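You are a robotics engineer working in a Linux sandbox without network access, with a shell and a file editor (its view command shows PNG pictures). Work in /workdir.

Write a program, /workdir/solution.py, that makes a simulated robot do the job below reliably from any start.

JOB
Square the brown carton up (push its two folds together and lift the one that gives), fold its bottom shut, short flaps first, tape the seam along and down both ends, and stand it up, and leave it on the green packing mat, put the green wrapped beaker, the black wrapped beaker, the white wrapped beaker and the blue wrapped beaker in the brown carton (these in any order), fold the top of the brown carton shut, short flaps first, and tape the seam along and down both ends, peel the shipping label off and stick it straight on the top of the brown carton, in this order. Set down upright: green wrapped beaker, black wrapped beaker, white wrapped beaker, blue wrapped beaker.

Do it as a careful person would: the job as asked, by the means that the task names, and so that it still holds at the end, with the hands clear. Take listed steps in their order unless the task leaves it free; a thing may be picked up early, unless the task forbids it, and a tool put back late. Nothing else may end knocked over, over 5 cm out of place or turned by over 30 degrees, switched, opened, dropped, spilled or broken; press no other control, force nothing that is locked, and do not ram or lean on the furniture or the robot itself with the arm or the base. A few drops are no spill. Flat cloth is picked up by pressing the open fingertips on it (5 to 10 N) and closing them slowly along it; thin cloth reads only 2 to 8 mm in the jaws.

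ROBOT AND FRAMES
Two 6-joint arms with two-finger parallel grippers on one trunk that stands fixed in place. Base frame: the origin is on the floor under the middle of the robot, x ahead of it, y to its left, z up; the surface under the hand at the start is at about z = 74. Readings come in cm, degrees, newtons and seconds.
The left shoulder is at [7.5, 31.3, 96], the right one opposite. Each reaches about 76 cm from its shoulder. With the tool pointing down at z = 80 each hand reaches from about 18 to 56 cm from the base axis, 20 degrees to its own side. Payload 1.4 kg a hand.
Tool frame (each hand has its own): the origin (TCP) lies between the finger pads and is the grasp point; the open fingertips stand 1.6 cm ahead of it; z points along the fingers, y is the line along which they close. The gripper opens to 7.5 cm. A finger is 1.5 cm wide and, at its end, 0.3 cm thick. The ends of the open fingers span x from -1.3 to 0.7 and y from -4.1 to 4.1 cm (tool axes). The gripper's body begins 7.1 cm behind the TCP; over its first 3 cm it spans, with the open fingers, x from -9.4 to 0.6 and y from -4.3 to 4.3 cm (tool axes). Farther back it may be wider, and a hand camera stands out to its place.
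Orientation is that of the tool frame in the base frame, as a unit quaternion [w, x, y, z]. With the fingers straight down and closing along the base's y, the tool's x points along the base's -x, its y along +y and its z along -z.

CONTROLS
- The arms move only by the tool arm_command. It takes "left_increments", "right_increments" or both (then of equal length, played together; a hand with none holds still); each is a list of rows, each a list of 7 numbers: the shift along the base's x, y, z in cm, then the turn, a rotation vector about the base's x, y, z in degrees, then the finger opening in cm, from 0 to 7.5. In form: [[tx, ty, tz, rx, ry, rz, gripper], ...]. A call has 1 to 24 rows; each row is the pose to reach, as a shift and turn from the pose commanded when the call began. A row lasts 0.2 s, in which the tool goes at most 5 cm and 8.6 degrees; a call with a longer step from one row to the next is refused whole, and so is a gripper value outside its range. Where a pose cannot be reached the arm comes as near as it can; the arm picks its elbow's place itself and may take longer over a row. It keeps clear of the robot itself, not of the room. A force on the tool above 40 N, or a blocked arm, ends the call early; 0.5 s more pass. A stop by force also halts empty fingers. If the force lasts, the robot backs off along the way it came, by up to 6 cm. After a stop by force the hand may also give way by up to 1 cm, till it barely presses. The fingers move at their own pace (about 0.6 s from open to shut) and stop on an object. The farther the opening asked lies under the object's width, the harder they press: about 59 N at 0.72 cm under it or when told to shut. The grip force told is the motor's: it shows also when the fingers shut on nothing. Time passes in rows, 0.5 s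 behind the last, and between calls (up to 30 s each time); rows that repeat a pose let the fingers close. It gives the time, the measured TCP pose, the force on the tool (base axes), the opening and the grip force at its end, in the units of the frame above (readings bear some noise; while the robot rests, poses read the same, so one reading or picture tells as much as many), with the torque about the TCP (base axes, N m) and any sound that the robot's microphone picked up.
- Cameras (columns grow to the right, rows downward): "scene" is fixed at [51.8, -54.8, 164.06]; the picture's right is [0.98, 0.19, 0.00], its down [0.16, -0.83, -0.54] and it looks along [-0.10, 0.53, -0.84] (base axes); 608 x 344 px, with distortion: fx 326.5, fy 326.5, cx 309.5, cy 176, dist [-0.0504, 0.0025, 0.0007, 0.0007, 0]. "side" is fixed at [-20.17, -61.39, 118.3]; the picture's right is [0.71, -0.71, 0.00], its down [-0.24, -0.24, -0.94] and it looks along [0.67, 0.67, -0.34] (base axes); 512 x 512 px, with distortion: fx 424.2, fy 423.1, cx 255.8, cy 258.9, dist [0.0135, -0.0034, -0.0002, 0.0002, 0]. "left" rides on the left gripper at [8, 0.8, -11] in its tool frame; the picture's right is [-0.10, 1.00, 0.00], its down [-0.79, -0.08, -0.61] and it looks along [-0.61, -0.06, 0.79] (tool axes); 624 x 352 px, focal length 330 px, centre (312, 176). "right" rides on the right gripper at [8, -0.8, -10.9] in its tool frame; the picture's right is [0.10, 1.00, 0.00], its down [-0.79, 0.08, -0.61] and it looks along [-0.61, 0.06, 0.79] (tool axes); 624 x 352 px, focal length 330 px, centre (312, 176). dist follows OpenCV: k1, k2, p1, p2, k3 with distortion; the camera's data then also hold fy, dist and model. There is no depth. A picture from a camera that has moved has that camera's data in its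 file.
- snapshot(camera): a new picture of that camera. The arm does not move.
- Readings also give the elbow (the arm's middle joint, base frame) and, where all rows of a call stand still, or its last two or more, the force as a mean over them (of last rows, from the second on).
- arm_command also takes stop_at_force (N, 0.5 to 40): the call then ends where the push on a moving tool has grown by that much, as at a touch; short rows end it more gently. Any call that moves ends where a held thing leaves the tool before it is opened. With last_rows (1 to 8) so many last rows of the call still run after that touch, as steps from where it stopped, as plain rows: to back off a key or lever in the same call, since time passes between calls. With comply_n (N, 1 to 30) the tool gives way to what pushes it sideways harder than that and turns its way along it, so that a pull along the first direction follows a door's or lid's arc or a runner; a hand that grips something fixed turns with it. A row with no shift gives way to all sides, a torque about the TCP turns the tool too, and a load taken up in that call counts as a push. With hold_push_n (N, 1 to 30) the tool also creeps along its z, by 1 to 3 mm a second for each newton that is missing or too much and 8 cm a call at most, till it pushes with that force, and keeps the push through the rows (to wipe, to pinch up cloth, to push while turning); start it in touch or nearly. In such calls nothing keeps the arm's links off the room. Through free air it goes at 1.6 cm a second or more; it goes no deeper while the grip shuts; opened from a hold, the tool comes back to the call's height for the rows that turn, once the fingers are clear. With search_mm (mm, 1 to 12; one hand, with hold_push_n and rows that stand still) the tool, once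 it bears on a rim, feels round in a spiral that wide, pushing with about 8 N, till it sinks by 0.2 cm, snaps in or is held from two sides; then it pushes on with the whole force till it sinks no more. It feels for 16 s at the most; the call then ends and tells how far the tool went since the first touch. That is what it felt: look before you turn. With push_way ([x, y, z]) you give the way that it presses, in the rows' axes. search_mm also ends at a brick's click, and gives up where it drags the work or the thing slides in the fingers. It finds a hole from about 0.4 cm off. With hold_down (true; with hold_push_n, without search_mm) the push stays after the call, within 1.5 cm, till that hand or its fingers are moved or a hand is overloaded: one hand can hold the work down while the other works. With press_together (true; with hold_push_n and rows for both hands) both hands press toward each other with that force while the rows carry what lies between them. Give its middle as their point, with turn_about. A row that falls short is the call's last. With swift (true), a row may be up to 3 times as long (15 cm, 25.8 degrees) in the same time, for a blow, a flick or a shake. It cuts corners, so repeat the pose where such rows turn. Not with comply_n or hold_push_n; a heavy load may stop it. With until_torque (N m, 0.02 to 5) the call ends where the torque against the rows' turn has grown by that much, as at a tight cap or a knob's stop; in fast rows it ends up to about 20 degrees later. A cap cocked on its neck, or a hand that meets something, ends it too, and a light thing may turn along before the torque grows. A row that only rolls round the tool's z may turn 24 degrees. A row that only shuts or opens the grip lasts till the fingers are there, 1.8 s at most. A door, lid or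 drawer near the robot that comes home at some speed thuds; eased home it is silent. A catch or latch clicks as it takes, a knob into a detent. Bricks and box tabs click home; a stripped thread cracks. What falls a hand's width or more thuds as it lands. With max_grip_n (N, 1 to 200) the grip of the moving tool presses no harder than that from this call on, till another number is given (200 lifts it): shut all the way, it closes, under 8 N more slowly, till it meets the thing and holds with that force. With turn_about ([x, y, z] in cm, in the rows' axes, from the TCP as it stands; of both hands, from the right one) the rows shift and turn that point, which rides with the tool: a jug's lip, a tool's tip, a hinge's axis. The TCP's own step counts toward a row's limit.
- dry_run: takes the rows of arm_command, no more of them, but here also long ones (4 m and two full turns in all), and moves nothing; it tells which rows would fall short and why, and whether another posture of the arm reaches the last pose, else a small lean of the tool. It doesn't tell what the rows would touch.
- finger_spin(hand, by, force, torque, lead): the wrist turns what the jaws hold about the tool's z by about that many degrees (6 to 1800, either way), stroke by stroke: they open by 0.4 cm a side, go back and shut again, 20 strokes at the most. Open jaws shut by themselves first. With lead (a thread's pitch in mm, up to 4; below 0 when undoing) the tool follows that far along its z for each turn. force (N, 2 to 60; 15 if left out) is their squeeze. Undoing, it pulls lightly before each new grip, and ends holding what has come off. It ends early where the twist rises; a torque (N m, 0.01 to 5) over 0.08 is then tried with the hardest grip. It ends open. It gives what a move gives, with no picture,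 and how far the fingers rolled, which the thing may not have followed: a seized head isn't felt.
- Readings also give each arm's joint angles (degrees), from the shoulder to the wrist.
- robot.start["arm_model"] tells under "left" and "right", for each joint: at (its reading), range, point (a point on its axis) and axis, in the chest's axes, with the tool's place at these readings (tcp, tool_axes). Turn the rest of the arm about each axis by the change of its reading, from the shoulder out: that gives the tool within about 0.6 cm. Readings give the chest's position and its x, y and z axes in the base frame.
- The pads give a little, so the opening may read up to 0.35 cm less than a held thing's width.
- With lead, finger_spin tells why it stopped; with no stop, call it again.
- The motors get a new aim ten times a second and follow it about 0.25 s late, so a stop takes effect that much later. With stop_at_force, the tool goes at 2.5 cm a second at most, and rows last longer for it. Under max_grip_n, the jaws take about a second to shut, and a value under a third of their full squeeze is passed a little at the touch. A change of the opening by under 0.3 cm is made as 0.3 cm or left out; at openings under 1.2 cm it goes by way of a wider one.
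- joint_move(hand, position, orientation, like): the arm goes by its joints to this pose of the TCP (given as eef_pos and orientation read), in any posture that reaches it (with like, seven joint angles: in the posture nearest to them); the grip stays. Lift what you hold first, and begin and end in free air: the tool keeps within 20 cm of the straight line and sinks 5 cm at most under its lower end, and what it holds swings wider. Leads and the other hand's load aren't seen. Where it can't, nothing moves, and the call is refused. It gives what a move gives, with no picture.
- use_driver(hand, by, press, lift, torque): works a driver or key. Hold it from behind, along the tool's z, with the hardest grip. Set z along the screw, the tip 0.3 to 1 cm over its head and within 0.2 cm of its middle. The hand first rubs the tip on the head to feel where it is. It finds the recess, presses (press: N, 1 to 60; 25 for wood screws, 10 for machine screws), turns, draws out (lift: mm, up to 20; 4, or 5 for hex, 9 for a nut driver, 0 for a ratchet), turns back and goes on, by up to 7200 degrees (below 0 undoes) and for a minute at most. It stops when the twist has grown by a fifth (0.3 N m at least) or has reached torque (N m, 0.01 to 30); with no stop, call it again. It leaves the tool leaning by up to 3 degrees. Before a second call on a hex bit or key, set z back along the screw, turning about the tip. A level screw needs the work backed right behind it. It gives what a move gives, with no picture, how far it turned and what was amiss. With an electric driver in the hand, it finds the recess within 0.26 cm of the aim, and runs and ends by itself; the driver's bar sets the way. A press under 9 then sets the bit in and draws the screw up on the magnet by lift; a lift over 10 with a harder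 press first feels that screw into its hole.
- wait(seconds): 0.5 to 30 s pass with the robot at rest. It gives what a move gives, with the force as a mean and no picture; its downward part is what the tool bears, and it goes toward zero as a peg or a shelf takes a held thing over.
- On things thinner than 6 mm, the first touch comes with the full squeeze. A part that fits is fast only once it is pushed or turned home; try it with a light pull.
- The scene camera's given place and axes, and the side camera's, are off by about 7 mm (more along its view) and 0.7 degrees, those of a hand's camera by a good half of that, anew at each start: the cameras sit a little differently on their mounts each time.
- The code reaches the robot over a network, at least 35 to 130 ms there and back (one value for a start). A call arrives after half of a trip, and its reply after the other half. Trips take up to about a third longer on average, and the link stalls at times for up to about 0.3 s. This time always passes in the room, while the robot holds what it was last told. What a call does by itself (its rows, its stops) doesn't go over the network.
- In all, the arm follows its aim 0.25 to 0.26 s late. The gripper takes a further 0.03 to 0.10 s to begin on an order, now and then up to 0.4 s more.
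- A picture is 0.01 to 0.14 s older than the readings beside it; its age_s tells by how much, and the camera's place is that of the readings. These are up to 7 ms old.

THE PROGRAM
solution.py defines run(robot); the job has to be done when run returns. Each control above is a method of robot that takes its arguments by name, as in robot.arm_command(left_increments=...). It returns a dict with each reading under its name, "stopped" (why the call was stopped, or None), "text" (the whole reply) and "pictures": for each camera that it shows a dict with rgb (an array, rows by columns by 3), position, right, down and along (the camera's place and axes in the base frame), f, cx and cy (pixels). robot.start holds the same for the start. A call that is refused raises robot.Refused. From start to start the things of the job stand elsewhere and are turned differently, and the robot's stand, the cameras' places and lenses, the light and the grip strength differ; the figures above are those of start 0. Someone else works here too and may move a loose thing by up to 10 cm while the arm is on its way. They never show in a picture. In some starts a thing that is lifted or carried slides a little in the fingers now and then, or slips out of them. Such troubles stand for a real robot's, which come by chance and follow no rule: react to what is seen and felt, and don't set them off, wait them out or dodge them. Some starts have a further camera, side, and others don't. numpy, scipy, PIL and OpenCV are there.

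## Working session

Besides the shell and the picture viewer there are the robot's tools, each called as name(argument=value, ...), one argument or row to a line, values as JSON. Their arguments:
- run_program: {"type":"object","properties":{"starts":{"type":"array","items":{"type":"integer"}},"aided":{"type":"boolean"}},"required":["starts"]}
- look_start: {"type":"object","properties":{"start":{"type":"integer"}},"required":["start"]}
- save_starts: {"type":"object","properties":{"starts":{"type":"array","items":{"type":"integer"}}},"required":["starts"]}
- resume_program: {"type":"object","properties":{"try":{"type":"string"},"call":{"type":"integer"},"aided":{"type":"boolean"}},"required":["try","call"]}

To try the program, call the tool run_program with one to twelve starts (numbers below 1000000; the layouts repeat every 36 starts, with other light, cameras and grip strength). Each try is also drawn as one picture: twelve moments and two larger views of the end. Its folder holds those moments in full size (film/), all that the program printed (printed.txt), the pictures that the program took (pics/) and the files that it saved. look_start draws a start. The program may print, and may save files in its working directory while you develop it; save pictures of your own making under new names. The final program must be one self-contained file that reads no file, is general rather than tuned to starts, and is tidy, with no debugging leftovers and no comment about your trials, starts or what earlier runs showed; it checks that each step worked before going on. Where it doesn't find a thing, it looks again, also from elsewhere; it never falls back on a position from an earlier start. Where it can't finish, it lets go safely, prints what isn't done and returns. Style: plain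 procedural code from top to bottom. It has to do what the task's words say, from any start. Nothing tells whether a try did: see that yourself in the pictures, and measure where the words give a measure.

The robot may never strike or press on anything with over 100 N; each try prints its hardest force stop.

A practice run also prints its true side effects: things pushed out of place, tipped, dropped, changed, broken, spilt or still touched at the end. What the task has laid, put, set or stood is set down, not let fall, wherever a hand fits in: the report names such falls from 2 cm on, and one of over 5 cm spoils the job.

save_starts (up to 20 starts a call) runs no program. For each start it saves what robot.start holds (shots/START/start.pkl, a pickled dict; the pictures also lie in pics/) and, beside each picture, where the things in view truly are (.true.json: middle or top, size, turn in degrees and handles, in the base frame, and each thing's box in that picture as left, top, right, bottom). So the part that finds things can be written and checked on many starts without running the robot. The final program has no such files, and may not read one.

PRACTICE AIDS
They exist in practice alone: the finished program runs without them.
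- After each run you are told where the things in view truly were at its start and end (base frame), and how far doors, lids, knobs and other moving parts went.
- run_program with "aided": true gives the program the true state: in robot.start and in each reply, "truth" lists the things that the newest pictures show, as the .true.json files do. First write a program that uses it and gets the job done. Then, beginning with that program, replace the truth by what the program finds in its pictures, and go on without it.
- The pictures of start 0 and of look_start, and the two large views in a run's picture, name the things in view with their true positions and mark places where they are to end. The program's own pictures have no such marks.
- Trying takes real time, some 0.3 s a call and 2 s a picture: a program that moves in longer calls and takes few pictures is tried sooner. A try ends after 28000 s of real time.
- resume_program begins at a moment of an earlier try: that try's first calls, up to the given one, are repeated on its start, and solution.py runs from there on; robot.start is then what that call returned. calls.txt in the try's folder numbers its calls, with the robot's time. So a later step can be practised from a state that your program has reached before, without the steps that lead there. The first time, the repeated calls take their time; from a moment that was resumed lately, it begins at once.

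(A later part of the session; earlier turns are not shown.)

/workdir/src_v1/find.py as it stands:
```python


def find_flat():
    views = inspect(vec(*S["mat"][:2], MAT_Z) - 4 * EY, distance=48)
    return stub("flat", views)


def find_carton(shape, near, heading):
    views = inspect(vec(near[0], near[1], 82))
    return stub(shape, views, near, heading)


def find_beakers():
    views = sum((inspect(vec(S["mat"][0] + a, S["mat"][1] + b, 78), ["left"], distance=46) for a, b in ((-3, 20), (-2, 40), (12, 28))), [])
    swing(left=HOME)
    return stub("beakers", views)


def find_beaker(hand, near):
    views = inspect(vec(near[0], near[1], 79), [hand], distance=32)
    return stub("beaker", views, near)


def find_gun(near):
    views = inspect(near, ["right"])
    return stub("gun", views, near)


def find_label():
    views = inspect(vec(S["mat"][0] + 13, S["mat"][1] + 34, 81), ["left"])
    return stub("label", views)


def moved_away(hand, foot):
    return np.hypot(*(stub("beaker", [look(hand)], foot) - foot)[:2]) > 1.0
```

```bash
cd /workdir && cat src/ORDER && wc -l src/*.py && cat src/match.py
```

```text
kin const move see calib match find steps flaps tape beakers label job
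   80 src/beakers.py
  175 src/calib.py
    9 src/const.py
  172 src/find.py
  167 src/flaps.py
  241 src/job.py
   91 src/kin.py
   63 src/label.py
  194 src/match.py
  316 src/move.py
  114 src/see.py
  167 src/steps.py
  101 src/tape.py
 1890 total


# ---------------------------------------------------------------- fitting models of the things to pictures

def edge_maps(view):
    """For eight directions, how plainly an edge runs that way at each pixel."""
    log = np.log(view["soft"] + 25)
    dx, dy = cv2.Sobel(log, -1, 1, 0, scale=0.125), cv2.Sobel(log, -1, 0, 1, scale=0.125)
    xx, xy, yy = (cv2.GaussianBlur((a * b).sum(2), (0, 0), 0.7) for a, b in ((dx, dx), (dx, dy), (dy, dy)))
    level = cv2.dilate(np.sqrt(xx + yy), np.ones((5, 5), np.uint8)) + 0.02
    maps = []
    for a in np.arange(8) * np.pi / 8:
        along = np.abs(xx * np.cos(a) ** 2 + xy * np.sin(2 * a) + yy * np.sin(a) ** 2)
        maps.append(np.maximum(np.sqrt(np.abs(xx + yy - along)) - 1.4 * np.sqrt(along), 0) / level)
    return np.array(maps, np.float32)


def colour_map(view, colour):
    """From -1 to 1, how much each pixel speaks for a thing of this colour."""
    r, g, b = np.moveaxis(view["soft"] + 6, -1, 0)
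    brown = (r > 1.08 * g) & (g > 1.15 * b) & (r < 1.9 * g)
    if colour == "card":
        pixels = np.mgrid[:r.shape[1]:4, :r.shape[0]:4].T
        ground = (on_plane(view, pixels + 1.5, MAT_Z) - vec(*S["mat"][:2], 0)).reshape(*pixels.shape[:2], 3)
        on_mat = cv2.resize((np.abs(ground[..., :2]) < MAT_HALF[:2]).all(2).astype(np.float32), r.shape[::-1])
        return on_mat * brown - mat_green(view)
    light, grey = g / np.percentile(g, 80), (r < 1.4 * b) & (g < 1.35 * b) & (b < 1.15 * r)
    masks = {"red": r > 2 * g, "orange": (r > 1.25 * g) & (g > 2.1 * b), "brown": brown, "green": (r < 0.85 * g) & (b < 0.95 * g), "blue": b > 1.2 * g,
             "black": (light < 0.22) & (b < 1.15 * g) & (g < 1.1 * r), "white": (r < 1.6 * b) & (g < 1.4 * b) & (b < 1.1 * r) & (light > 0.3), "paper": grey & (light > 0.7), "dark": (r < 1.15 * b) & (light < 0.55)}
    return 2 * masks[colour].astype(np.float32) - 1


def evidence(view, kind, slack):
    """The edge maps or a colour map, blank where the gripper is and on a border. Edges are widened by so many pixels, and count less among clutter."""
    if (kind, slack) not in view:
        seen = 1 - gripper_mask(view)
        if kind == "edges":
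            if "edges" not in view:
                view["edges"] = edge_maps(view) * seen
            wide = [cv2.GaussianBlur(cv2.dilate(m, np.ones((2 * slack + 1,) * 2, np.uint8)), (0, 0), 0.5 + slack / 2) for m in view["edges"]]
            maps = np.array([m - 0.8 * cv2.blur(m, (8 * slack + 21,) * 2) for m in wide])
        else:
            maps = colour_map(view, kind)[None]
        view[kind, slack] = np.pad(np.rint(100 * maps * seen).astype(np.int8), ((0, 0), (1, 1), (1, 1)))
    return view[kind, slack]


def look_up(maps, layers, pixels):
    cols, rows = (np.clip(pixels[..., k] + 1.5, 0, maps.shape[2 - k] - 1).astype(int) for k in (0, 1))
    return maps[layers, rows, cols] / 100


def line(a, b, spacing=1.2):
    """Points along an edge, each with the edge's direction."""
    count = max(2, round(np.linalg.norm(np.subtract(b, a)) / spacing))
    return np.array([np.append(p, unit(np.subtract(b, a))) for p in np.linspace(a, b, 2 * count + 1)[1::2]])


def outline(*corners, spacing=1.2):
    return np.vstack([line(a, b, spacing) for a, b in zip(corners, corners[1:] + corners[:1])])


def ring(centre, radius, count=24):
    return np.array([np.append(centre + radius * rot(EZ, a) @ EX, rot(EZ, a) @ EY) for a in np.arange(count) * 360 / count])


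def patch(corner, a, b, spacing=3.0):
    """Points spread over a parallelogram."""
    s, t = (np.linspace(0, 1, 2 * max(1, round(np.linalg.norm(side) / spacing)) + 1)[1::2] for side in (a, b))
    return (corner + s[:, None, None] * np.asarray(a) + t[None, :, None] * np.asarray(b)).reshape(-1, 3)


def in_sight(points, eye, panels):
    """Which points no panel, given as a corner and two sides, hides from an eye."""
    clear = np.ones(len(points), bool)
    for corner, a, b in panels:
        into = np.linalg.inv(np.column_stack([a, b, unit(np.cross(a, b))]))
        p, e = (points - corner) @ into.T, into @ (eye - corner)
        cut = p[:, :2] + (e[:2] - p[:, :2]) * (p[:, 2] / (p[:, 2] - e[2] + 1e-9))[:, None]
        clear &= ~((p[:, 2] * e[2] < 0) & (np.abs(p[:, 2]) > 0.25) & (np.abs(cut - 0.5) < 0.51).all(1))
    return clear


def fitness(views, model, places, heading, slack):
    """How well a model fits the pictures at each of these places, give or take so many cm: one row for its edges and one for its colours."""
    R, middle = rot(EZ, heading), places.mean(0)
    total, count = np.zeros((2, len(places))), np.zeros((2, 1)) + model.get("doubt", 1e-6)
    for view in views:
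        eye = (view["at"] - middle) @ R
        for kind, points in model["parts"].items():
            points = points[in_sight(points[:, :3], eye, model["panels"])]
            at = places[:, None] + points[:, :3] @ R.T
            pixels = project(view, at)
            if kind == "edges":
                way = project(view, at + 0.3 * points[:, 3:] @ R.T) - pixels
                layers = np.rint(np.arctan2(way[..., 1], way[..., 0]) * 8 / np.pi).astype(int) % 8
                total[0] += look_up(evidence(view, kind, int(slack * view["f"][0] / max(25, np.linalg.norm(eye)))), layers, pixels).sum(1)
            else:
                total[1] += look_up(evidence(view, kind, 0), 0, pixels).sum(1)
            count[int(kind != "edges")] += len(points)
    return total / count


def best_poses(views, model, near, heading, reach, swivel, step, turn, count=1):
    """The best few unlike poses on a grid round a place and a heading, each with its score."""
    steps = np.arange(-round(reach / step), round(reach / step) + 1) * step
    places = near + np.array([(x, y, 0) for x in steps for y in steps])
    headings = heading + np.arange(-round(swivel / turn), round(swivel / turn) + 1) * turn
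    scores = np.array([vec(1, model["tint"]) @ fitness(views, model, places, h, 0.55 * step) for h in headings])
    found = []
    for _ in range(count):
        i, k = np.unravel_index(scores.argmax(), scores.shape)
        found.append((scores[i, k], places[k], headings[i]))
        scores[np.ix_(np.abs(wrap(headings - headings[i])) < 3.5 * turn, np.linalg.norm(places - places[k], axis=1) < 2.5 * step)] = -9
    return found


def refine(views, model, place, heading, steps=(0.6, 0.25, 0.1)):
    for step in steps:
        score, place, heading = best_poses(views, model, place, heading, 2 * step, 8 * step * model["turns"], step, 4 * step)[0]
    return score, place, heading


def locate(views, model, near, heading, reach, swivel):
    """The score, place and heading with which a model fits best, within so many cm and degrees of where it is expected."""
    rough = best_poses(views, model, near, heading, reach, swivel, 1.3, 6, 4)
    _, place, heading = max((refine(views, model, *pose[1:], (0.6, 0.35)) for pose in rough), key=lambda pose: pose[0])
    fits = [refine([view], model, place, heading, (0.3, 0.12)) for view in views]
    weights = [max(fit[0] - 0.15, 0.001) * (1 if view["name"] in SIDE else 0.6) for view, fit in zip(views, fits)]
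    return [np.average([fit[k] for fit in fits], axis=0, weights=weights) for k in range(3)]


def flat_model():
    z = 0.9
    slots = [line((s * 5, y, z), (s * 12.2, y, z), 0.9) for s in (-1, 1) for y in (3.25, 3.7)]
    rim = outline((-12.6, -18.7, z), (12.6, -18.7, z), (12.6, 18.6, z), (-12.6, 18.6, z))
    return {"parts": {"edges": np.vstack([rim] + slots), "card": patch(vec(-12.6, -18.7, z), 25.2 * EX, 37.3 * EY, 2.5)}, "panels": [], "tint": 0.4, "turns": 1}


def carton_model(tilt, bottom, top, skew=0.0):
    """The open carton resting on the mat, tilted forward about its length from upright.

    bottom and top give the angles of the left, right, near and far flap, as they lie when it stands upright."""
    across = rot(EZ, skew) @ EX
    sides = [(EY, across, 11.25, 7.6, 4.7), (-EY, across, 11.25, 7.6, 4.7), (-across, EY, 7.75, 11.1, 5.1), (across, EY, 7.75, 11.1, 5.1)]
    panels, edges, flaps = [], [], []
    for k, (out, along, far, half, high) in enumerate(sides):
        panels.append((far * out - half * along - high * EZ, 2 * half * along, 2 * high * EZ))
        edges += [line(far * out + s * 11.25 * EY - high * EZ, far * out + s * 11.25 * EY + high * EZ) for s in (-1, 1) if k > 1]
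        for end, angle in ((-1, bottom[k]), (1, top[k])):
            a = np.radians(angle)
            hinge, span, flap = far * out - (half - 0.2) * along + end * (high + 0.15 * np.sin(a)) * EZ, (2 * half - 0.4) * along, 7.5 * (end * EZ * np.cos(a) - out * np.sin(a))
            panels.append((hinge, span, flap))
            free = [line(hinge, hinge + flap), line(hinge + span, hinge + span + flap), line(hinge + flap, hinge + span + flap)]
            edges += free[:2 if angle == 90 else 3] + [line(hinge, hinge + span)] * (angle > 30)
            flaps.append(np.vstack(free))
    R = rot(EY, tilt)
    lift = -min((np.array([c, c + a, c + b, c + a + b]) @ R[2]).min() for c, a, b in panels) * EZ

    def placed(points):
        return np.column_stack([points[:, :3] @ R.T + lift, points[:, 3:] @ R.T])

    panels = [(R @ c + lift, R @ a, R @ b) for c, a, b in panels]
    return {"parts": {"edges": placed(np.vstack(edges)), "card": np.vstack([patch(*p, 4.0) for p in panels])},
            "flaps": [placed(f) for f in flaps], "panels": panels, "tint": 0.4, "turns": 1}


def gun_model():
    hub = vec(3.7, 1.0, 2.8)
    handle = np.vstack([line((-14.5, y, z), (-2.7, y, z), 0.7) for y in (-2.6, -0.7) for z in (-1.3, 1.3)])
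    red = np.vstack([handle[::2, :3] * vec(1, 0.75, 0.75) - 0.41 * EY, ring(hub, 3, 16)[:, :3], ring(hub, 1.5, 8)[:, :3]])
    return {"parts": {"edges": np.vstack([handle, ring(hub, 3.7, 28), ring(hub, 5.4, 28)]), "red": red, "orange": ring(hub, 4.6, 16)[:, :3]}, "panels": [], "tint": 0.6, "turns": 1}


def label_model(on_feeder=True):
    parts = {"edges": outline(*[LABEL_HALF * vec(x, y, 0) for x, y in ((-1, -1), (1, -1), (1, 1), (-1, 1))], spacing=0.6),
             "paper": patch(-LABEL_HALF, 11.4 * EX, 7.6 * EY, 1.0)}
    if on_feeder:
        parts["dark"] = np.vstack([patch(vec(-2.5, y, -0.3), 10.5 * EX, 1.2 * EY, 0.8) for y in (-5.5, 4.3)] + [patch(vec(6.2, -4, -0.3), 1.8 * EX, 8 * EY, 0.8)])
    return {"parts": parts, "panels": [], "tint": 0.6, "turns": 1}


def beaker_model(colour, whole):
    """A beaker's rim, or all of it as it looks from along its x axis."""
    def side(radius, heights):
        return np.array([radius * rot(EZ, a) @ EX + z * EZ for a in (-50, -25, 0, 25, 50) for z in heights])

    rim = BEAKER_HEIGHT * EZ
    parts = {"edges": np.vstack([ring(rim, 2.3), ring(rim, 1.85)]), colour: np.vstack([ring(rim, 2.05, 16), ring(rim, 1.4, 8)])[:, :3]}
    if whole:
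        arcs = np.vstack([ring(z * EZ, BEAKER_RADIUS - 0.05) for z in (0.1, 5.1)])
        parts["edges"] = np.vstack([parts["edges"], arcs[arcs[:, 0] > 0.5]] + [line((0.2, y, 0.3), (0.2, y, 4.8), 0.6) for y in (-2.6, 2.6)])
        parts.update({colour: np.vstack([ring(rim, 2.05, 16)[:, :3], side(2.25, (6.1, 6.7))]), "brown": side(2.6, (1, 2.5, 4))})
    return {"parts": parts, "panels": [], "tint": 0.3, "turns": 0}
```

```bash
cd /workdir && cat src/find.py src/see.py
```

```text
# ---------------------------------------------------------------- finding the things, and checking on the work

COLOURS = ("green", "black", "white", "blue")
OPEN, SHUT = (0, 0, 0, 0), (90, 90, 90, 90)
SHAPES = {"lying": (90, OPEN, OPEN), "bottom open": (180, OPEN, OPEN), "bottom half shut": (180, (88, 88, 0, 0), OPEN), "bottom shut": (180, SHUT, OPEN),
          "on its side": (270, SHUT, OPEN), "top open": (0, SHUT, OPEN), "top half shut": (0, SHUT, (88, 70, 50, 0)), "shut": (0, SHUT, SHUT),
          "bottom ajar": (180, (70, 70, 50, 50), OPEN), "top ajar": (0, SHUT, (70, 70, 50, 50))}
SKEWS = {"lying": (0, 22, 44, 62), "bottom open": (0, -16, 16), "bottom half shut": (0, -16, 16)}


def search(name, target, hands, fit, enough, distance=42.0):
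    """Looks at a place, and again from elsewhere, till fit(views, again) finds a thing with a good enough score."""
    for swerve in (0, 25, -25):
        views = inspect(target, hands, swerve, distance + abs(swerve) / 4) + [look("scene")]
        found = fit(views, swerve != 0)
        note(name, views, found)  #D
        if found[0] > enough:
            return found
    raise Failed("the %s is not to be seen as it should be" % name)


def confirm(name, hands, model, place, heading):
    """A last look, from where the hands are, whether a thing has been moved. A warning that proved false is not given twice."""
    views = [look(camera) for camera in (*hands, "scene")]
    score, at, turned = locate(views, model, place, heading, 11, 12)
    here = refine(views, model, place, heading, (0.35,))[0]
    note("confirm " + name, views, (score, at, turned, here, place))  #D
    if np.linalg.norm(at - place) > 1.6 and score > max(0.3, here + 0.1) and np.linalg.norm(place - S.get("warned", 0 * EZ)) > 1:
        S["warned"] = place
        raise Failed("the %s has been moved" % name)


def confirm_carton(hands=SIDE):
    confirm("carton", hands, S["box"]["model"], S["box"]["at"], S["box"]["heading"])


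def fit_carton(views, shape, near, heading, reach, swivel):
    """The score, place, heading, shape, skew of the walls and model with which the carton in a shape fits best."""
    if shape == "flat":
        return (*locate(views, flat_model(), near, heading, reach, swivel), shape, 0, flat_model())
    fits = [(*locate(views, carton_model(*SHAPES[shape], skew), near, heading, reach, swivel), skew) for skew in SKEWS.get(shape, (0,))]
    score, place, heading, skew = max(fits, key=lambda fit: fit[0])
    if shape in SKEWS:
        skew = max(range(skew - 12, skew + 13, 3), key=lambda s: refine(views, carton_model(*SHAPES[shape], s), place, heading, (0.3,))[0])
        score, place, heading = locate(views, carton_model(*SHAPES[shape], skew), place, heading, 0, 0)
    return score, place, heading, shape, skew, carton_model(*SHAPES[shape], skew)


def find_carton(near, heading, *shapes, reach=11, swivel=30):
    """Finds where the carton is, and in which of these shapes."""
    def fit(views, again):
        fits = [fit_carton(views, shape, vec(near[0], near[1], MAT_Z), heading, max(reach, 20 * again), max(swivel, 84 * again)) for shape in shapes]
        S["views"] = views
        return max(fits, key=lambda f: f[0])

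    flat = shapes == ("flat",)
    found = search("carton", vec(near[0], near[1], MAT_Z if flat else 82), SIDE, fit, 0.25, 48 if flat else 44)
    S["box"] = dict(zip(("at", "heading", "shape", "skew", "model"), found[1:]))
    return S["box"]


def flap_angle(flap, end):
    """How far a flap (left, right, near, far: 0 to 3) at the bottom (0) or top (1) was folded in the last pictures of the carton."""
    box = S["box"]

    def score(angle):
        tilt, *angles = SHAPES[box["shape"]]
        angles[end] = [angle if k == flap else a for k, a in enumerate(angles[end])]
        model = carton_model(tilt, *angles, box["skew"])
        model.update(parts={"edges": model["flaps"][2 * flap + end]}, doubt=200)
        return fitness(S["views"], model, box["at"][None], box["heading"], 0.3)[0, 0]

    return max(range(0, 111, 5), key=score)


def untaped(height):
    """The parts of the seam and of the end walls on which no tape is to be seen."""
    box = S["box"]
    R, top = rot(EZ, box["heading"]), height * EZ
    parts = {"seam": [patch(top + vec(-1, y, 0), 2 * EX, 6 * EY, 0.7) for y in (-10.5, -3, 4.5)]}
    parts.update({h + " end": [patch(top + vec(-1, SIDE[h] * 11.4, -2.8), 2 * EX, 2 * EZ, 0.5)] for h in SIDE})
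    views = S["views"] + inspect(box["at"] + top - 11 * R @ EY, ["right"], 70, 36)
    swing(right=HOME)

    def share(points):
        shown = [look_up(evidence(v, "orange", 0), 0, project(v, box["at"] + points @ R.T)) * in_sight(points, (v["at"] - box["at"]) @ R, [(top + vec(-7.8, -11, 0.1), 15.6 * EX, 22 * EY)]) for v in views]
        return max((s > 0).mean() for s in shown)

    shares = {name: min(share(points) for points in patches) for name, patches in parts.items()}
    note("tape", views, shares)  #D
    return [name for name in shares if shares[name] < 0.45]


def spot_beaker(view, colour, near, reach):
    """The score and place of the beaker of a colour in one picture."""
    found = []
    for _, foot, _ in best_poses([view], beaker_model(colour, False), near, 0, reach, 0, 0.5, 1, 3):
        eye = view["at"] - foot
        found.append(refine([view], beaker_model(colour, True), foot, np.degrees(np.arctan2(eye[1], eye[0])), (0.25, 0.1))[:2])
    return max(found, key=lambda f: f[0])


def find_beakers(colours):
    """Looks over the table, from more and more places, till it has found these beakers."""
    x, y = S["mat"][:2]
    best = {colour: (0, None) for colour in colours}
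    for hand, a, b in [("left", *p) for p in ((-6, 24), (-4, 42), (10, 30), (-14, 34), (-13, 14), (16, 16), (14, 44), (-8, 54), (-4, 0))] + [("right", -6, -8), ("right", -6, -28)]:
        view = inspect(vec(max(x + a, 28), y + b, 79), [hand], distance=44)[0]
        for colour in colours:
            best[colour] = max(best[colour], spot_beaker(view, colour, vec(x + a, y + b, TABLE_Z), 26), key=lambda f: f[0])
        note("beakers", [view], dict(best))  #D
        if min(score for score, _ in best.values()) > 0.52:
            break
    swing(left=HOME, right=HOME)
    for colour in colours:
        if best[colour][0] < 0.42:
            raise Failed("the %s beaker is not to be seen standing" % colour)
    S["beakers"] = {colour: best[colour][1] for colour in colours}


def find_beaker(hand, colour):
    """Takes a close look at a beaker where it was last known to be."""
    near = S["beakers"][colour]
    found = search(colour + " beaker", near + 5 * EZ, [hand], lambda views, again: spot_beaker(views[0], colour, near, 14), 0.45, 32)
    S["beakers"][colour] = found[1]
    return found[1]


def confirm_beaker(hand, colour):
    view, foot = look(hand), S["beakers"][colour]
    here, anywhere = spot_beaker(view, colour, foot, 1), spot_beaker(view, colour, foot, 12)
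    note("confirm %s beaker" % colour, [view], (*anywhere, here[0]))  #D
    if (here[0] < 0.2 or np.linalg.norm(anywhere[1] - foot) > 1.2 and anywhere[0] > here[0] + 0.1) and np.linalg.norm(foot - S.get("warned", 0 * EZ)) > 0.6:
        S["warned"] = foot
        raise Failed("the %s beaker has been moved" % colour)


def beakers_inside():
    """The beakers that are seen standing in the carton from above."""
    box, seen = S["box"], set()
    swing(right=HOME)
    for way in (-82, -70, -94):
        view = inspect(box["at"] + vec(0, -4, 10), ["left"], box["heading"] + way - azimuth("left", box["at"]), 38)[0]
        for colour in COLOURS:
            score, foot, _ = best_poses([view], beaker_model(colour, False), box["at"] + 0.55 * EZ, 0, 10, 0, 0.25, 1)[0]
            note("inside %s beaker" % colour, [view], (score, foot))  #D
            if score > 0.45 and (np.abs((foot - box["at"]) @ rot(EZ, box["heading"])) < (6, 9.5, 9)).all():
                seen.add(colour)
        if len(seen) == len(COLOURS):
            break
    swing(left=HOME)
    return seen


def find_gun(near, heading):
    _, centre, heading = search("tape gun", near, ["right"], lambda views, again: locate(views, gun_model(), near, heading, 22 if again else 13, 180 if again else 48), 0.42)
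    return centre, rot(EZ, heading)


def find_label(near, distance):
    S["label"] = search("label", near, ["left"], lambda views, again: locate(views, label_model(), near, 0, 28 if again else 16, 66), 0.5, distance)[1:]
    return S["label"]


def label_on_top(height):
    """By how many degrees the label on the carton's top is turned from straight, or None if it is not there."""
    box = S["box"]
    score, middle, heading = locate(S["views"], label_model(False), box["at"] + height * EZ, box["heading"] + 90, 8, 42)
    note("label on top", S["views"], (score, middle, heading))  #D
    return abs(heading - box["heading"] - 90) if score > 0.4 else None


# ---------------------------------------------------------------- pictures

def as_view(camera, pic):
    """A picture with its camera; a hand camera's place follows from the joints and the calibration."""
    view = {"name": camera, "rgb": pic["rgb"], "f": vec(pic["f"], pic.get("fy", pic["f"])), "mid": vec(pic["cx"] - 0.5, pic["cy"] - 0.5),
            "dist": np.array(pic.get("dist", np.zeros(5)), float), "at": np.array(pic["position"], float),
            "axes": np.column_stack([pic["right"], pic["down"], pic["along"]])}
    view["soft"] = cv2.GaussianBlur(pic["rgb"].astype(np.float32), (0, 0), 0.8)
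    if camera in SIDE:
        p, R = np.array(S["now"][camera + "_eef_pos"]), from_quat(S["now"][camera + "_orientation"])
        view["on_tool"] = (R.T @ (view["at"] - p), R.T @ view["axes"])
        view["q"] = joints(camera) + sag(camera, joints(camera))
        view["width"] = width(camera)
        place_view(view, S["offset"][camera], S["shift"][camera], S["mount"][camera])
    elif camera in S.get("fixed", {}):
        view["at"], view["axes"] = S["fixed"][camera]
    return view


def place_view(view, offset, shift, mount):
    p, R = forward(view["name"], view["q"] + offset)[:2]
    view["tool"] = (p + shift, R)
    view["at"] = p + shift + R @ (view["on_tool"][0] + mount[:3])
    view["axes"] = R @ from_rotvec(mount[3:]) @ view["on_tool"][1]


def look(camera):
    reply = S["robot"].snapshot(camera=camera)
    return as_view(camera, reply["pictures"][camera])


def project(view, points):
    """Pixels of points; those behind the camera land far outside the picture."""
    local = (np.asarray(points, float) - view["at"]) @ view["axes"]
    xy = local[..., :2] / np.maximum(local[..., 2:], 0.01)
    if view["dist"].any():
        k1, k2, p1, p2, _ = view["dist"]
        x, y = xy[..., 0], xy[..., 1]
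        r2 = np.minimum(x * x + y * y, 2.5)
        gain = 1 + k1 * r2 + k2 * r2 * r2
        xy = np.stack([x * gain + 2 * p1 * x * y + p2 * (r2 + 2 * x * x), y * gain + p1 * (r2 + 2 * y * y) + 2 * p2 * x * y], -1)
    return xy * view["f"] + view["mid"]


def local_rays(view, pixels):
    xy = (np.asarray(pixels, float).reshape(-1, 2) - view["mid"]) / view["f"]
    if view["dist"].any() and len(xy):
        xy = cv2.undistortPoints(xy[:, None], np.eye(3), view["dist"])[:, 0]
    return np.column_stack([xy, np.ones(len(xy))])


def on_plane(view, pixels, z):
    rays = local_rays(view, pixels) @ view["axes"].T
    return view["at"] + rays * ((z - view["at"][2]) / np.minimum(rays[:, 2], -1e-3))[:, None]


def inside(view, pixels, margin=2):
    rows, cols = view["rgb"].shape[:2]
    return (pixels[..., 0] >= margin) & (pixels[..., 1] >= margin) & (pixels[..., 0] < cols - 1 - margin) & (pixels[..., 1] < rows - 1 - margin)


def sample(image, pixels):
    """Values of an image at pixels of any shape."""
    flat = np.clip(pixels.reshape(-1, 2), -10, 5000).astype(np.float32)
    count = len(flat)
    flat = np.vstack([flat, np.zeros((-count % 1024 + 1024, 2), np.float32)]).reshape(-1, 1024, 2)
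    out = cv2.remap(image, flat[..., 0], flat[..., 1], cv2.INTER_LINEAR, borderMode=cv2.BORDER_REPLICATE)
    return out.reshape(-1, *image.shape[2:])[:count].reshape(*pixels.shape[:-1], *image.shape[2:])


def gripper_mask(view):
    """The part of a hand camera's picture that its own gripper covers."""
    if "mask" not in view:
        mask = np.zeros(view["rgb"].shape[:2], np.uint8)
        if view["name"] in SIDE:
            p, R = view["tool"]
            half = view["width"] / 2
            parts = [[(x, s * (half + y), z) for x, y, z in FINGER] for s in (-1, 1)]
            parts.append([(x, y, -6.3) for x in (-9.5, 1.2) for y in (-6.5, 6.5)] + [(1.2, y, -7.5) for y in (-6.5, 6.5)])
            for part in parts:
                hull = cv2.convexHull(np.clip(project(view, p + np.array(part) @ R.T), -2000, 2000).astype(np.int32))
                cv2.fillConvexPoly(mask, hull, 1)
            mask = cv2.dilate(mask, np.ones((7, 7), np.uint8))
        view["mask"] = mask
    return view["mask"]


def view_pose(camera_at, target, camera_side):
    """A tool pose that puts the hand camera at a place, with the target in the clear part of its picture."""
    R = frame(np.asarray(target, float) - camera_at, camera_side) @ rot(EY, 26)
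    return np.asarray(camera_at, float) - R @ vec(8, 0, -11), R


def azimuth(hand, point):
    return float(np.degrees(np.arctan2(point[1] - 30 * SIDE[hand], point[0] - 6)))


def vantage(hand, target, swerve=0.0, distance=42.0):
    """A pose from which a hand camera looks down at a target, with the hand above all that stands on the table."""
    def at_slope(slope):
        way = rot(EZ, azimuth(hand, target) + swerve) @ rot(EY, slope) @ EX
        return view_pose(target - max(distance, (106 - target[2]) / -way[2]) * way, target, way * vec(-1, -1, 0))
    return at_slope(best_lean(hand, lambda slope: [at_slope(slope)], 56, 32, 80))


def inspect(target, hands=SIDE, swerve=0.0, distance=42.0):
    """Pictures of a place from one hand after the other."""
    views = []
    for hand in hands:
        swing(**{**{h: HOME for h in hands}, hand: vantage(hand, target, swerve, distance)}, grips={hand: 0})
        views.append(look(hand))
    return views
```

```bash
cd /workdir && cat src/job.py exp/all.py
```

```text
# ---------------------------------------------------------------- the job

WORK_HEADING = 48.0
TAPING_GRIP = gun_grip(-5.0, 20, True)
GRIP_HEIGHT = {"lying": 7.85, "bottom open": 12.6, "bottom half shut": 12.6, "bottom shut": 12.6, "bottom ajar": 12.6, "on its side": 7.85,
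               "top open": 7.3, "top half shut": 7.3, "top ajar": 7.3, "shut": 6.0}
HINGES_BOTTOM_UP, HINGES_UPRIGHT = 17.7, 10.35


def look_round():
    """Calibrates, finds the things, and chooses spots on the mat that both arms reach."""
    survey()
    x, y = S["mat"][:2]
    S["place"] = {"flat": vec(np.clip(44, x - 6, x + 6), y - 4, MAT_Z),
                  "turn": vec(np.clip(43, x - 6.8, x + 5), np.clip(-9, y - 4, y + 3.5), MAT_Z),
                  "work": vec(np.clip(43, x - 6.5, x + 3.5), np.clip(-9, y - 4, y + 7), MAT_Z),
                  "fill": vec(np.clip(43, x - 7, x + 5), np.clip(-17 - max(0, x - 48), y - 10, y + 4), MAT_Z),
                  "end": vec(np.clip(43, x - 5, x + 4), np.clip(-12, y - 6, y + 7), MAT_Z)}
    find_label(vec(x + 13, y + 34, LABEL_Z), 42)
    find_beakers(COLOURS)
    S["gun home"] = S["gun"] = find_gun(vec(x + 6, y - 36, GUN_Z), 5)
    find_carton(vec(x, y - 4, MAT_Z), 45, "flat", reach=15, swivel=180)


def free_spot(candidates, things):
    """The first of these spots where a beaker stands clear of things, or else the clearest."""
    return max(candidates, key=lambda p: min(gap_to([(*p, BEAKER_RADIUS)], things), 4))


def other_beakers(colour):
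    return standing([foot for other, foot in S["beakers"].items() if other != colour]) + [feeder(), PLATFORM]


def move_beaker(colour, spots, things):
    """Brings a beaker to the first free one of these spots."""
    for _ in range(4):
        hand = "left" if S["beakers"][colour][1] > -8 else "right"
        if attempt(bring_beaker, hand, colour, free_spot(spots, other_beakers(colour)), other_beakers(colour) + things):
            return
        find_beakers(list(S["beakers"]))
    raise Failed("the %s beaker could not be moved" % colour)


def in_the_way(foot):
    """Whether a beaker stands where the flat carton is to slide or the left hand is to work."""
    box, goal, turn = S["box"], S["place"]["flat"], S["place"]["turn"]
    swept = [(box["at"] + (goal - box["at"]) * t + EZ, box["heading"] * (1 - s), FLAT_HALF, 0) for t, s in ((0, 0.3), (0, 0.6), (0.3, 0.8), (0.6, 0.5), (1, 1))]
    hands = [at_left_fold(goal, 0)] + [at_end("left", c + 7.8 * EZ, 0, lean, 3) for c in (goal + 7.2 * EY, turn) for lean in (-22, 10, 40, 66)]
    return foot[1] < S["mat"][1] + 21 or gap_to([(*foot, BEAKER_RADIUS)], swept) < 1.5 or clearance(hands, 0, standing([foot])) < 2.5


def make_room():
    """Moves beakers that stand in the way."""
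    x, y = S["mat"][:2]
    spots = [vec(a, b, TABLE_Z) for a in np.arange(max(29, x - 13), x + 14, 2.5) for b in np.arange(y + 26, y + 47, 2.5) if 25 < np.hypot(a - 6, b - 30) < 55]
    spots = [p for p in spots if not in_the_way(p)]
    for colour in sorted(COLOURS, key=lambda c: -S["beakers"][c][1]):
        if in_the_way(S["beakers"][colour]):
            move_beaker(colour, sorted(spots, key=lambda p: np.linalg.norm(p - S["beakers"][colour])), [])


def square_up():
    make_room()
    goal, pushes = S["place"]["flat"], [(3, 27), (2, 32), (0, 35), (5, 33), (2, 30)]
    for _ in range(18):
        box = S["box"]
        middle, heading, u = box["at"], box["heading"], rot(EZ, box["heading"]) @ -EY
        if box["shape"] == "lying":
            if box["skew"] < 12:
                return
            attempt(square_again, middle, heading, 90 - box["skew"])
            find_carton(middle - 3 * u, heading, "flat", "lying")
        elif abs(heading) > 6 or np.linalg.norm(middle - goal) > 2:
            attempt(drag_flat, middle, heading, goal)
            find_carton((middle + goal) / 2, heading - np.clip(heading / 2, -22, 22), "flat", reach=14, swivel=42)
        elif pushes:
            attempt(push_folds, middle, heading, *pushes.pop(0))
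            find_carton(middle - 5 * u, heading, "flat", "lying")
    raise Failed("the carton did not open")


def place_carton(place, goal_heading, slack=2.0):
    """Brings the carton to a place and heading, unless it is there already. Lifting it also lets skewed walls spring square."""
    goal = S["place"][place]
    for tries in range(4):
        box = S["box"]
        off = max(np.linalg.norm(box["at"] - goal) / slack, abs(box["heading"] - goal_heading) / 6)
        if off < 1 + tries / 3 and abs(box["skew"]) < 4 + 5 * tries:
            return
        up = GRIP_HEIGHT[box["shape"]] * EZ
        done = attempt(shift_carton, box["at"] + up, box["heading"], goal + up, goal_heading, 1.3 if S["beakers"] else 4.5)
        find_carton(*((goal, goal_heading) if done else (box["at"], box["heading"])), box["shape"])
    raise Failed("the carton could not be brought into place")


def quarter_turn(shape, after, offset=0.0, squeeze=6.0):
    """Turns the carton's near side to the top, into a shape in which the grip is so high over the mat."""
    for _ in range(3):
        if np.linalg.norm(S["box"]["at"] - S["place"]["turn"]) > 10 or abs(S["box"]["heading"]) > 15:
            place_carton("turn", 0, 3)
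        box = S["box"]
        before = GRIP_HEIGHT[box["shape"]]
        attempt(turn_over, box["at"] + rot(EZ, box["heading"]) @ vec(offset, 0, before), box["heading"], before, after, S["place"]["turn"], squeeze)
        if find_carton(S["place"]["turn"], 0, shape, box["shape"], reach=16)["shape"] == shape:
            return
    raise Failed("the carton could not be turned over")


def bring_gun(goal, slack):
    """Puts the gun at a pose on the table, unless it lies there already."""
    for _ in range(4):
        gun = S["gun"] = find_gun(S["gun"][0], rotvec(S["gun"][1])[2])
        if np.linalg.norm(gun[0] - goal[0]) < slack and np.linalg.norm(rotvec(gun[1] @ goal[1].T)) < 4 * slack:
            swing(right=HOME)
            return
        swing(left=HOME)
        if attempt(turn_gun, gun, goal):
            S["gun"] = goal
    raise Failed("the tape gun could not be put in its place")


def ready_gun():
    """Lays the gun so that the right hand can take it with its camera over the roller."""
    grip = vec(43, S["place"]["work"][1] - 39, GUN_Z)
    axes = rot(EZ, azimuth("right", grip) + 81)
    bring_gun((grip - axes @ TAPING_GRIP[0], axes), 3)


def shut_and_tape(hinges, near_done):
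    box, gun = S["box"], S["gun"]
    fold_long_flaps(box["at"] + hinges * EZ, box["heading"], near_done)
    take_gun(gun, TAPING_GRIP, gun)
    go("right", holding(lifted(gun, 2), TAPING_GRIP), holding(lifted(gun, 12), TAPING_GRIP), step=1.5, rest=3)
    note("in hand", [look("right"), look("scene")], TAPING_GRIP)  #D
    tape_seam(box["at"] + (hinges + 0.17) * EZ, box["heading"], TAPING_GRIP)
    carry_back()


def seal(hinges, near_done, shapes):
    """Folds the long flaps and tapes them, till the carton is seen in the first of these shapes with tape on its seam and ends."""
    for _ in range(3):
        place_carton("work", WORK_HEADING + 2 * near_done)
        ready_gun()
        attempt(shut_and_tape, hinges, near_done)
        if find_carton(S["box"]["at"], S["box"]["heading"], *shapes)["shape"] == shapes[0] and not untaped(hinges + 0.17):
            return
    raise Failed("the tape does not hold the seam and both ends")


def fold_bottom():
    quarter_turn("bottom open", 12.6)
    ready_gun()
    for _ in range(3):
        place_carton("turn", 0, 3)
        attempt(fold_short_flaps, S["box"]["at"] + HINGES_BOTTOM_UP * EZ, S["box"]["heading"], (135, 135))
        find_carton(S["box"]["at"], S["box"]["heading"], "bottom half shut", "bottom open")
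        note("flaps", [], [flap_angle(k, 0) for k in range(4)])  #D
        if min(flap_angle(0, 0), flap_angle(1, 0)) > 62 or FAKE:
            return
    raise Failed("the short flaps do not stay down")


def tape_bottom():
    seal(HINGES_BOTTOM_UP, False, ("bottom shut", "bottom ajar", "bottom half shut"))


def stand_up():
    place_carton("turn", 0, 3)
    quarter_turn("on its side", 7.85)
    quarter_turn("top open", 8.3, -3, 7)
    place_carton("fill", 0)


def fill():
    """The left hand sets each beaker down beside the carton, and the right hand lifts it in."""
    find_beakers(COLOURS)
    seats = list(SEATS)
    for _ in range(9):
        if not seats:
            break
        box = S["box"]
        spots = [vec(max(35, S["mat"][0] - 14) + a, box["at"][1] + 21 + b, TABLE_Z) for a, b in ((0, 0), (2, -1), (-1, 2), (4, 0), (-2, -1))]
        colour = min(S["beakers"], key=lambda c: np.linalg.norm(S["beakers"][c] - spots[0]))
        if np.linalg.norm(S["beakers"][colour] - spots[0]) > 2.5:
            move_beaker(colour, spots, [(box["at"] + 18 * EZ, box["heading"], (7.9, 11.4), 0)])
        if attempt(seat_beaker, colour, box["at"], box["heading"], seats[0]):
            del S["beakers"][colour], seats[0]
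        else:
            find_carton(box["at"], box["heading"], "top open")
            place_carton("fill", 0, 3)
            find_beakers(list(S["beakers"]))
    find_carton(S["box"]["at"], S["box"]["heading"], "top open")
    missing = set(COLOURS) - beakers_inside()
    if missing:
        raise Failed("not seen standing in the carton: the %s beaker" % " and the ".join(sorted(missing)))


def top_flaps_in():
    top, heading = S["box"]["at"] + HINGES_UPRIGHT * EZ, S["box"]["heading"]
    fold_short_flaps(top, heading, (135, 100))
    trap_short_flap(top, heading)


def fold_top():
    for _ in range(3):
        attempt(top_flaps_in)
        if find_carton(S["box"]["at"], S["box"]["heading"], "top half shut", "top open")["shape"] == "top half shut":
            note("flaps", [], [flap_angle(k, 1) for k in range(4)])  #D
            return
    raise Failed("the short flaps do not stay down")


def tape_top():
    seal(HINGES_UPRIGHT, True, ("shut", "top ajar", "top half shut"))


def label_carton():
    for _ in range(3):
        if attempt(peel_label, *find_label(S["label"][0], 34)):
            attempt(stick_label, S["box"]["at"] + (HINGES_UPRIGHT + 0.17) * EZ, S["box"]["heading"])
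            find_carton(S["box"]["at"], S["box"]["heading"], "shut")
            turned = label_on_top(HINGES_UPRIGHT + 0.2)
            if turned is not None:
                if turned > 12:
                    print("The label sits %d degrees askew." % turned)
                return
    raise Failed("the label is not on the carton")


def tidy_up():
    bring_gun(S["gun home"], 2.5)
    place_carton("end", 0)
    swing(left=HOME, right=HOME)


STAGES = ((look_round, "finding the things"), (square_up, "squaring the carton up"), (fold_bottom, "folding the bottom's short flaps"),
          (tape_bottom, "shutting and taping the bottom"), (stand_up, "standing the carton up"), (fill, "putting the beakers in"),
          (fold_top, "folding the top's short flaps"), (tape_top, "shutting and taping the top"), (label_carton, "sticking the label on"),
          (tidy_up, "putting the tape gun back and the carton straight on the mat"))
FIRST,LAST=0,99
DATA=[]; ERR={}
def pack(v):
    if "packed" not in v:
        d={k:v[k] for k in ("name","f","mid","dist","at","axes","on_tool","q","width","tool") if k in v}; d["png"]=cv2.imencode(".jpg",v["rgb"],[1,96,cv2.IMWRITE_JPEG_SAMPLING_FACTOR,cv2.IMWRITE_JPEG_SAMPLING_FACTOR_444])[1]; v["packed"]=d
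    return v["packed"]
def plain(x): return [plain(y) for y in x if not(isinstance(y,dict) and "parts" in y)] if isinstance(x,(tuple,list)) else x
def note(name,views,found):
    if FAKE: return
    T={}
    for v,n,t in VIEWS[-4:]:
        if any(v is w for w in views) or not views: T.update({x["name"]:x for x in (t["things"] if isinstance(t,dict) else t)})
    if T: S["robot"].truth=list(T.values())
    del VIEWS[:-4]
    T=truth(); box={k:v for k,v in S.get("box",{}).items() if k!="model"}
    DATA.append(dict(kind=name,views=[pack(v) for v in views],found=plain(found),truth=T,mat=S["mat"].copy(),box=box,call=S["robot"].n,pose={h:pose(h) for h in SIDE}))
    f=lambda v:"["+" ".join("%.1f"%x for x in v)+"]"
    if name=="carton":
        msg="%s%s h%.0f s%d q%.2f"%(found[3],f(found[1][:2]),found[2],found[4],found[0])
        try:
            c,B,th=true_box(); e=(found[1]-c)[:2]; msg+=" e"+f(e)+" dh%.0f th%.0f "%(wrap(2*(found[2]-heading_of(B[:,0])))/2,th)
            if "half" in found[3] or "ajar" in found[3]: msg+=flaps("b" if "bottom" in found[3] else "t")
        except Exception: pass
        print(" ",msg)
    elif name=="tape": print("  tape",f(found.values()))
    elif name=="flaps": print("  flaps",found)
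    elif name.startswith("inside"): print("in%.2f"%found[0],end=" ")
    elif name=="label on top": print("  label q%.2f"%found[0],f((found[1]-S["box"]["at"])@rot(EZ,S["box"]["heading"])),"%.0f"%(found[2]-S["box"]["heading"]))
def fake_perception():
    G=globals(); T=FAKET
    def fc(near,heading,*shapes,**k):
        sh=shapes[0]
        if "box" not in S: c=T["brown carton"]; near,heading=vec(*c["centre"][:2],MAT_Z)+7.5*rot(EZ,c["yaw"])@EX,c["yaw"]+90
        elif shapes==("flat",): near,heading=S["place"]["flat"],0.
        elif sh=="flat": sh="lying"; near=near+2*EY
        inspect(vec(near[0],near[1],82),SIDE,0,44); S["views"]=[]
        S["box"]=dict(at=vec(near[0],near[1],MAT_Z),heading=heading,shape=sh,skew=0,model=None); return S["box"]
    def fb(cs): S.setdefault("beakers",{c:vec(*T[c+" wrapped beaker"]["centre"][:2],TABLE_Z) for c in cs})
    def f1(h,c): inspect(S["beakers"][c]+5*EZ,[h],0,32); return S["beakers"][c]
    def fg(near,h): inspect(near,["right"]); return near,rot(EZ,h)
    def fl(near,d): inspect(near,["left"],0,d); S["label"]=vec(*T["shipping label"]["centre"]),T["shipping label"]["yaw"]+90; return S["label"]
    def ut(h):
        inspect(S["box"]["at"]+h*EZ-11*rot(EZ,S["box"]["heading"])@EY,["right"],70,36); swing(right=HOME); return []
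    _bi=beakers_inside
    G.update(find_carton=fc,find_beakers=fb,find_beaker=f1,find_gun=fg,find_label=fl,confirm=lambda *a:0,confirm_beaker=lambda *a:0,untaped=ut,flap_angle=lambda *a:90,label_on_top=lambda h:0,beakers_inside=lambda:(_bi(),set(COLOURS))[1])
def run(robot):
    dev_begin(robot)
    if FAKE: fake_perception()
    try:
        for k in range(S.get("stage",0),min(LAST+1,len(STAGES))):
            STAGES[k][0](); S["stage"]=k+1; S.pop("views",0); save("s%d"%(k+1))
            if k==0 and not FAKE and truth().get("green packing mat"): print("off",S["mat"][:2]-truth()["green packing mat"]["top"][:2])
        print("ALL DONE t=%.0f"%S["now"]["time"])
    except Exception as e:
        import traceback; print("FAILED",repr(e),[(f.name,f.lineno) for f in traceback.extract_tb(e.__traceback__)][1:6])
    if not FAKE: pickle.dump(DATA,open("data.pkl","wb"))
    quiet()
```

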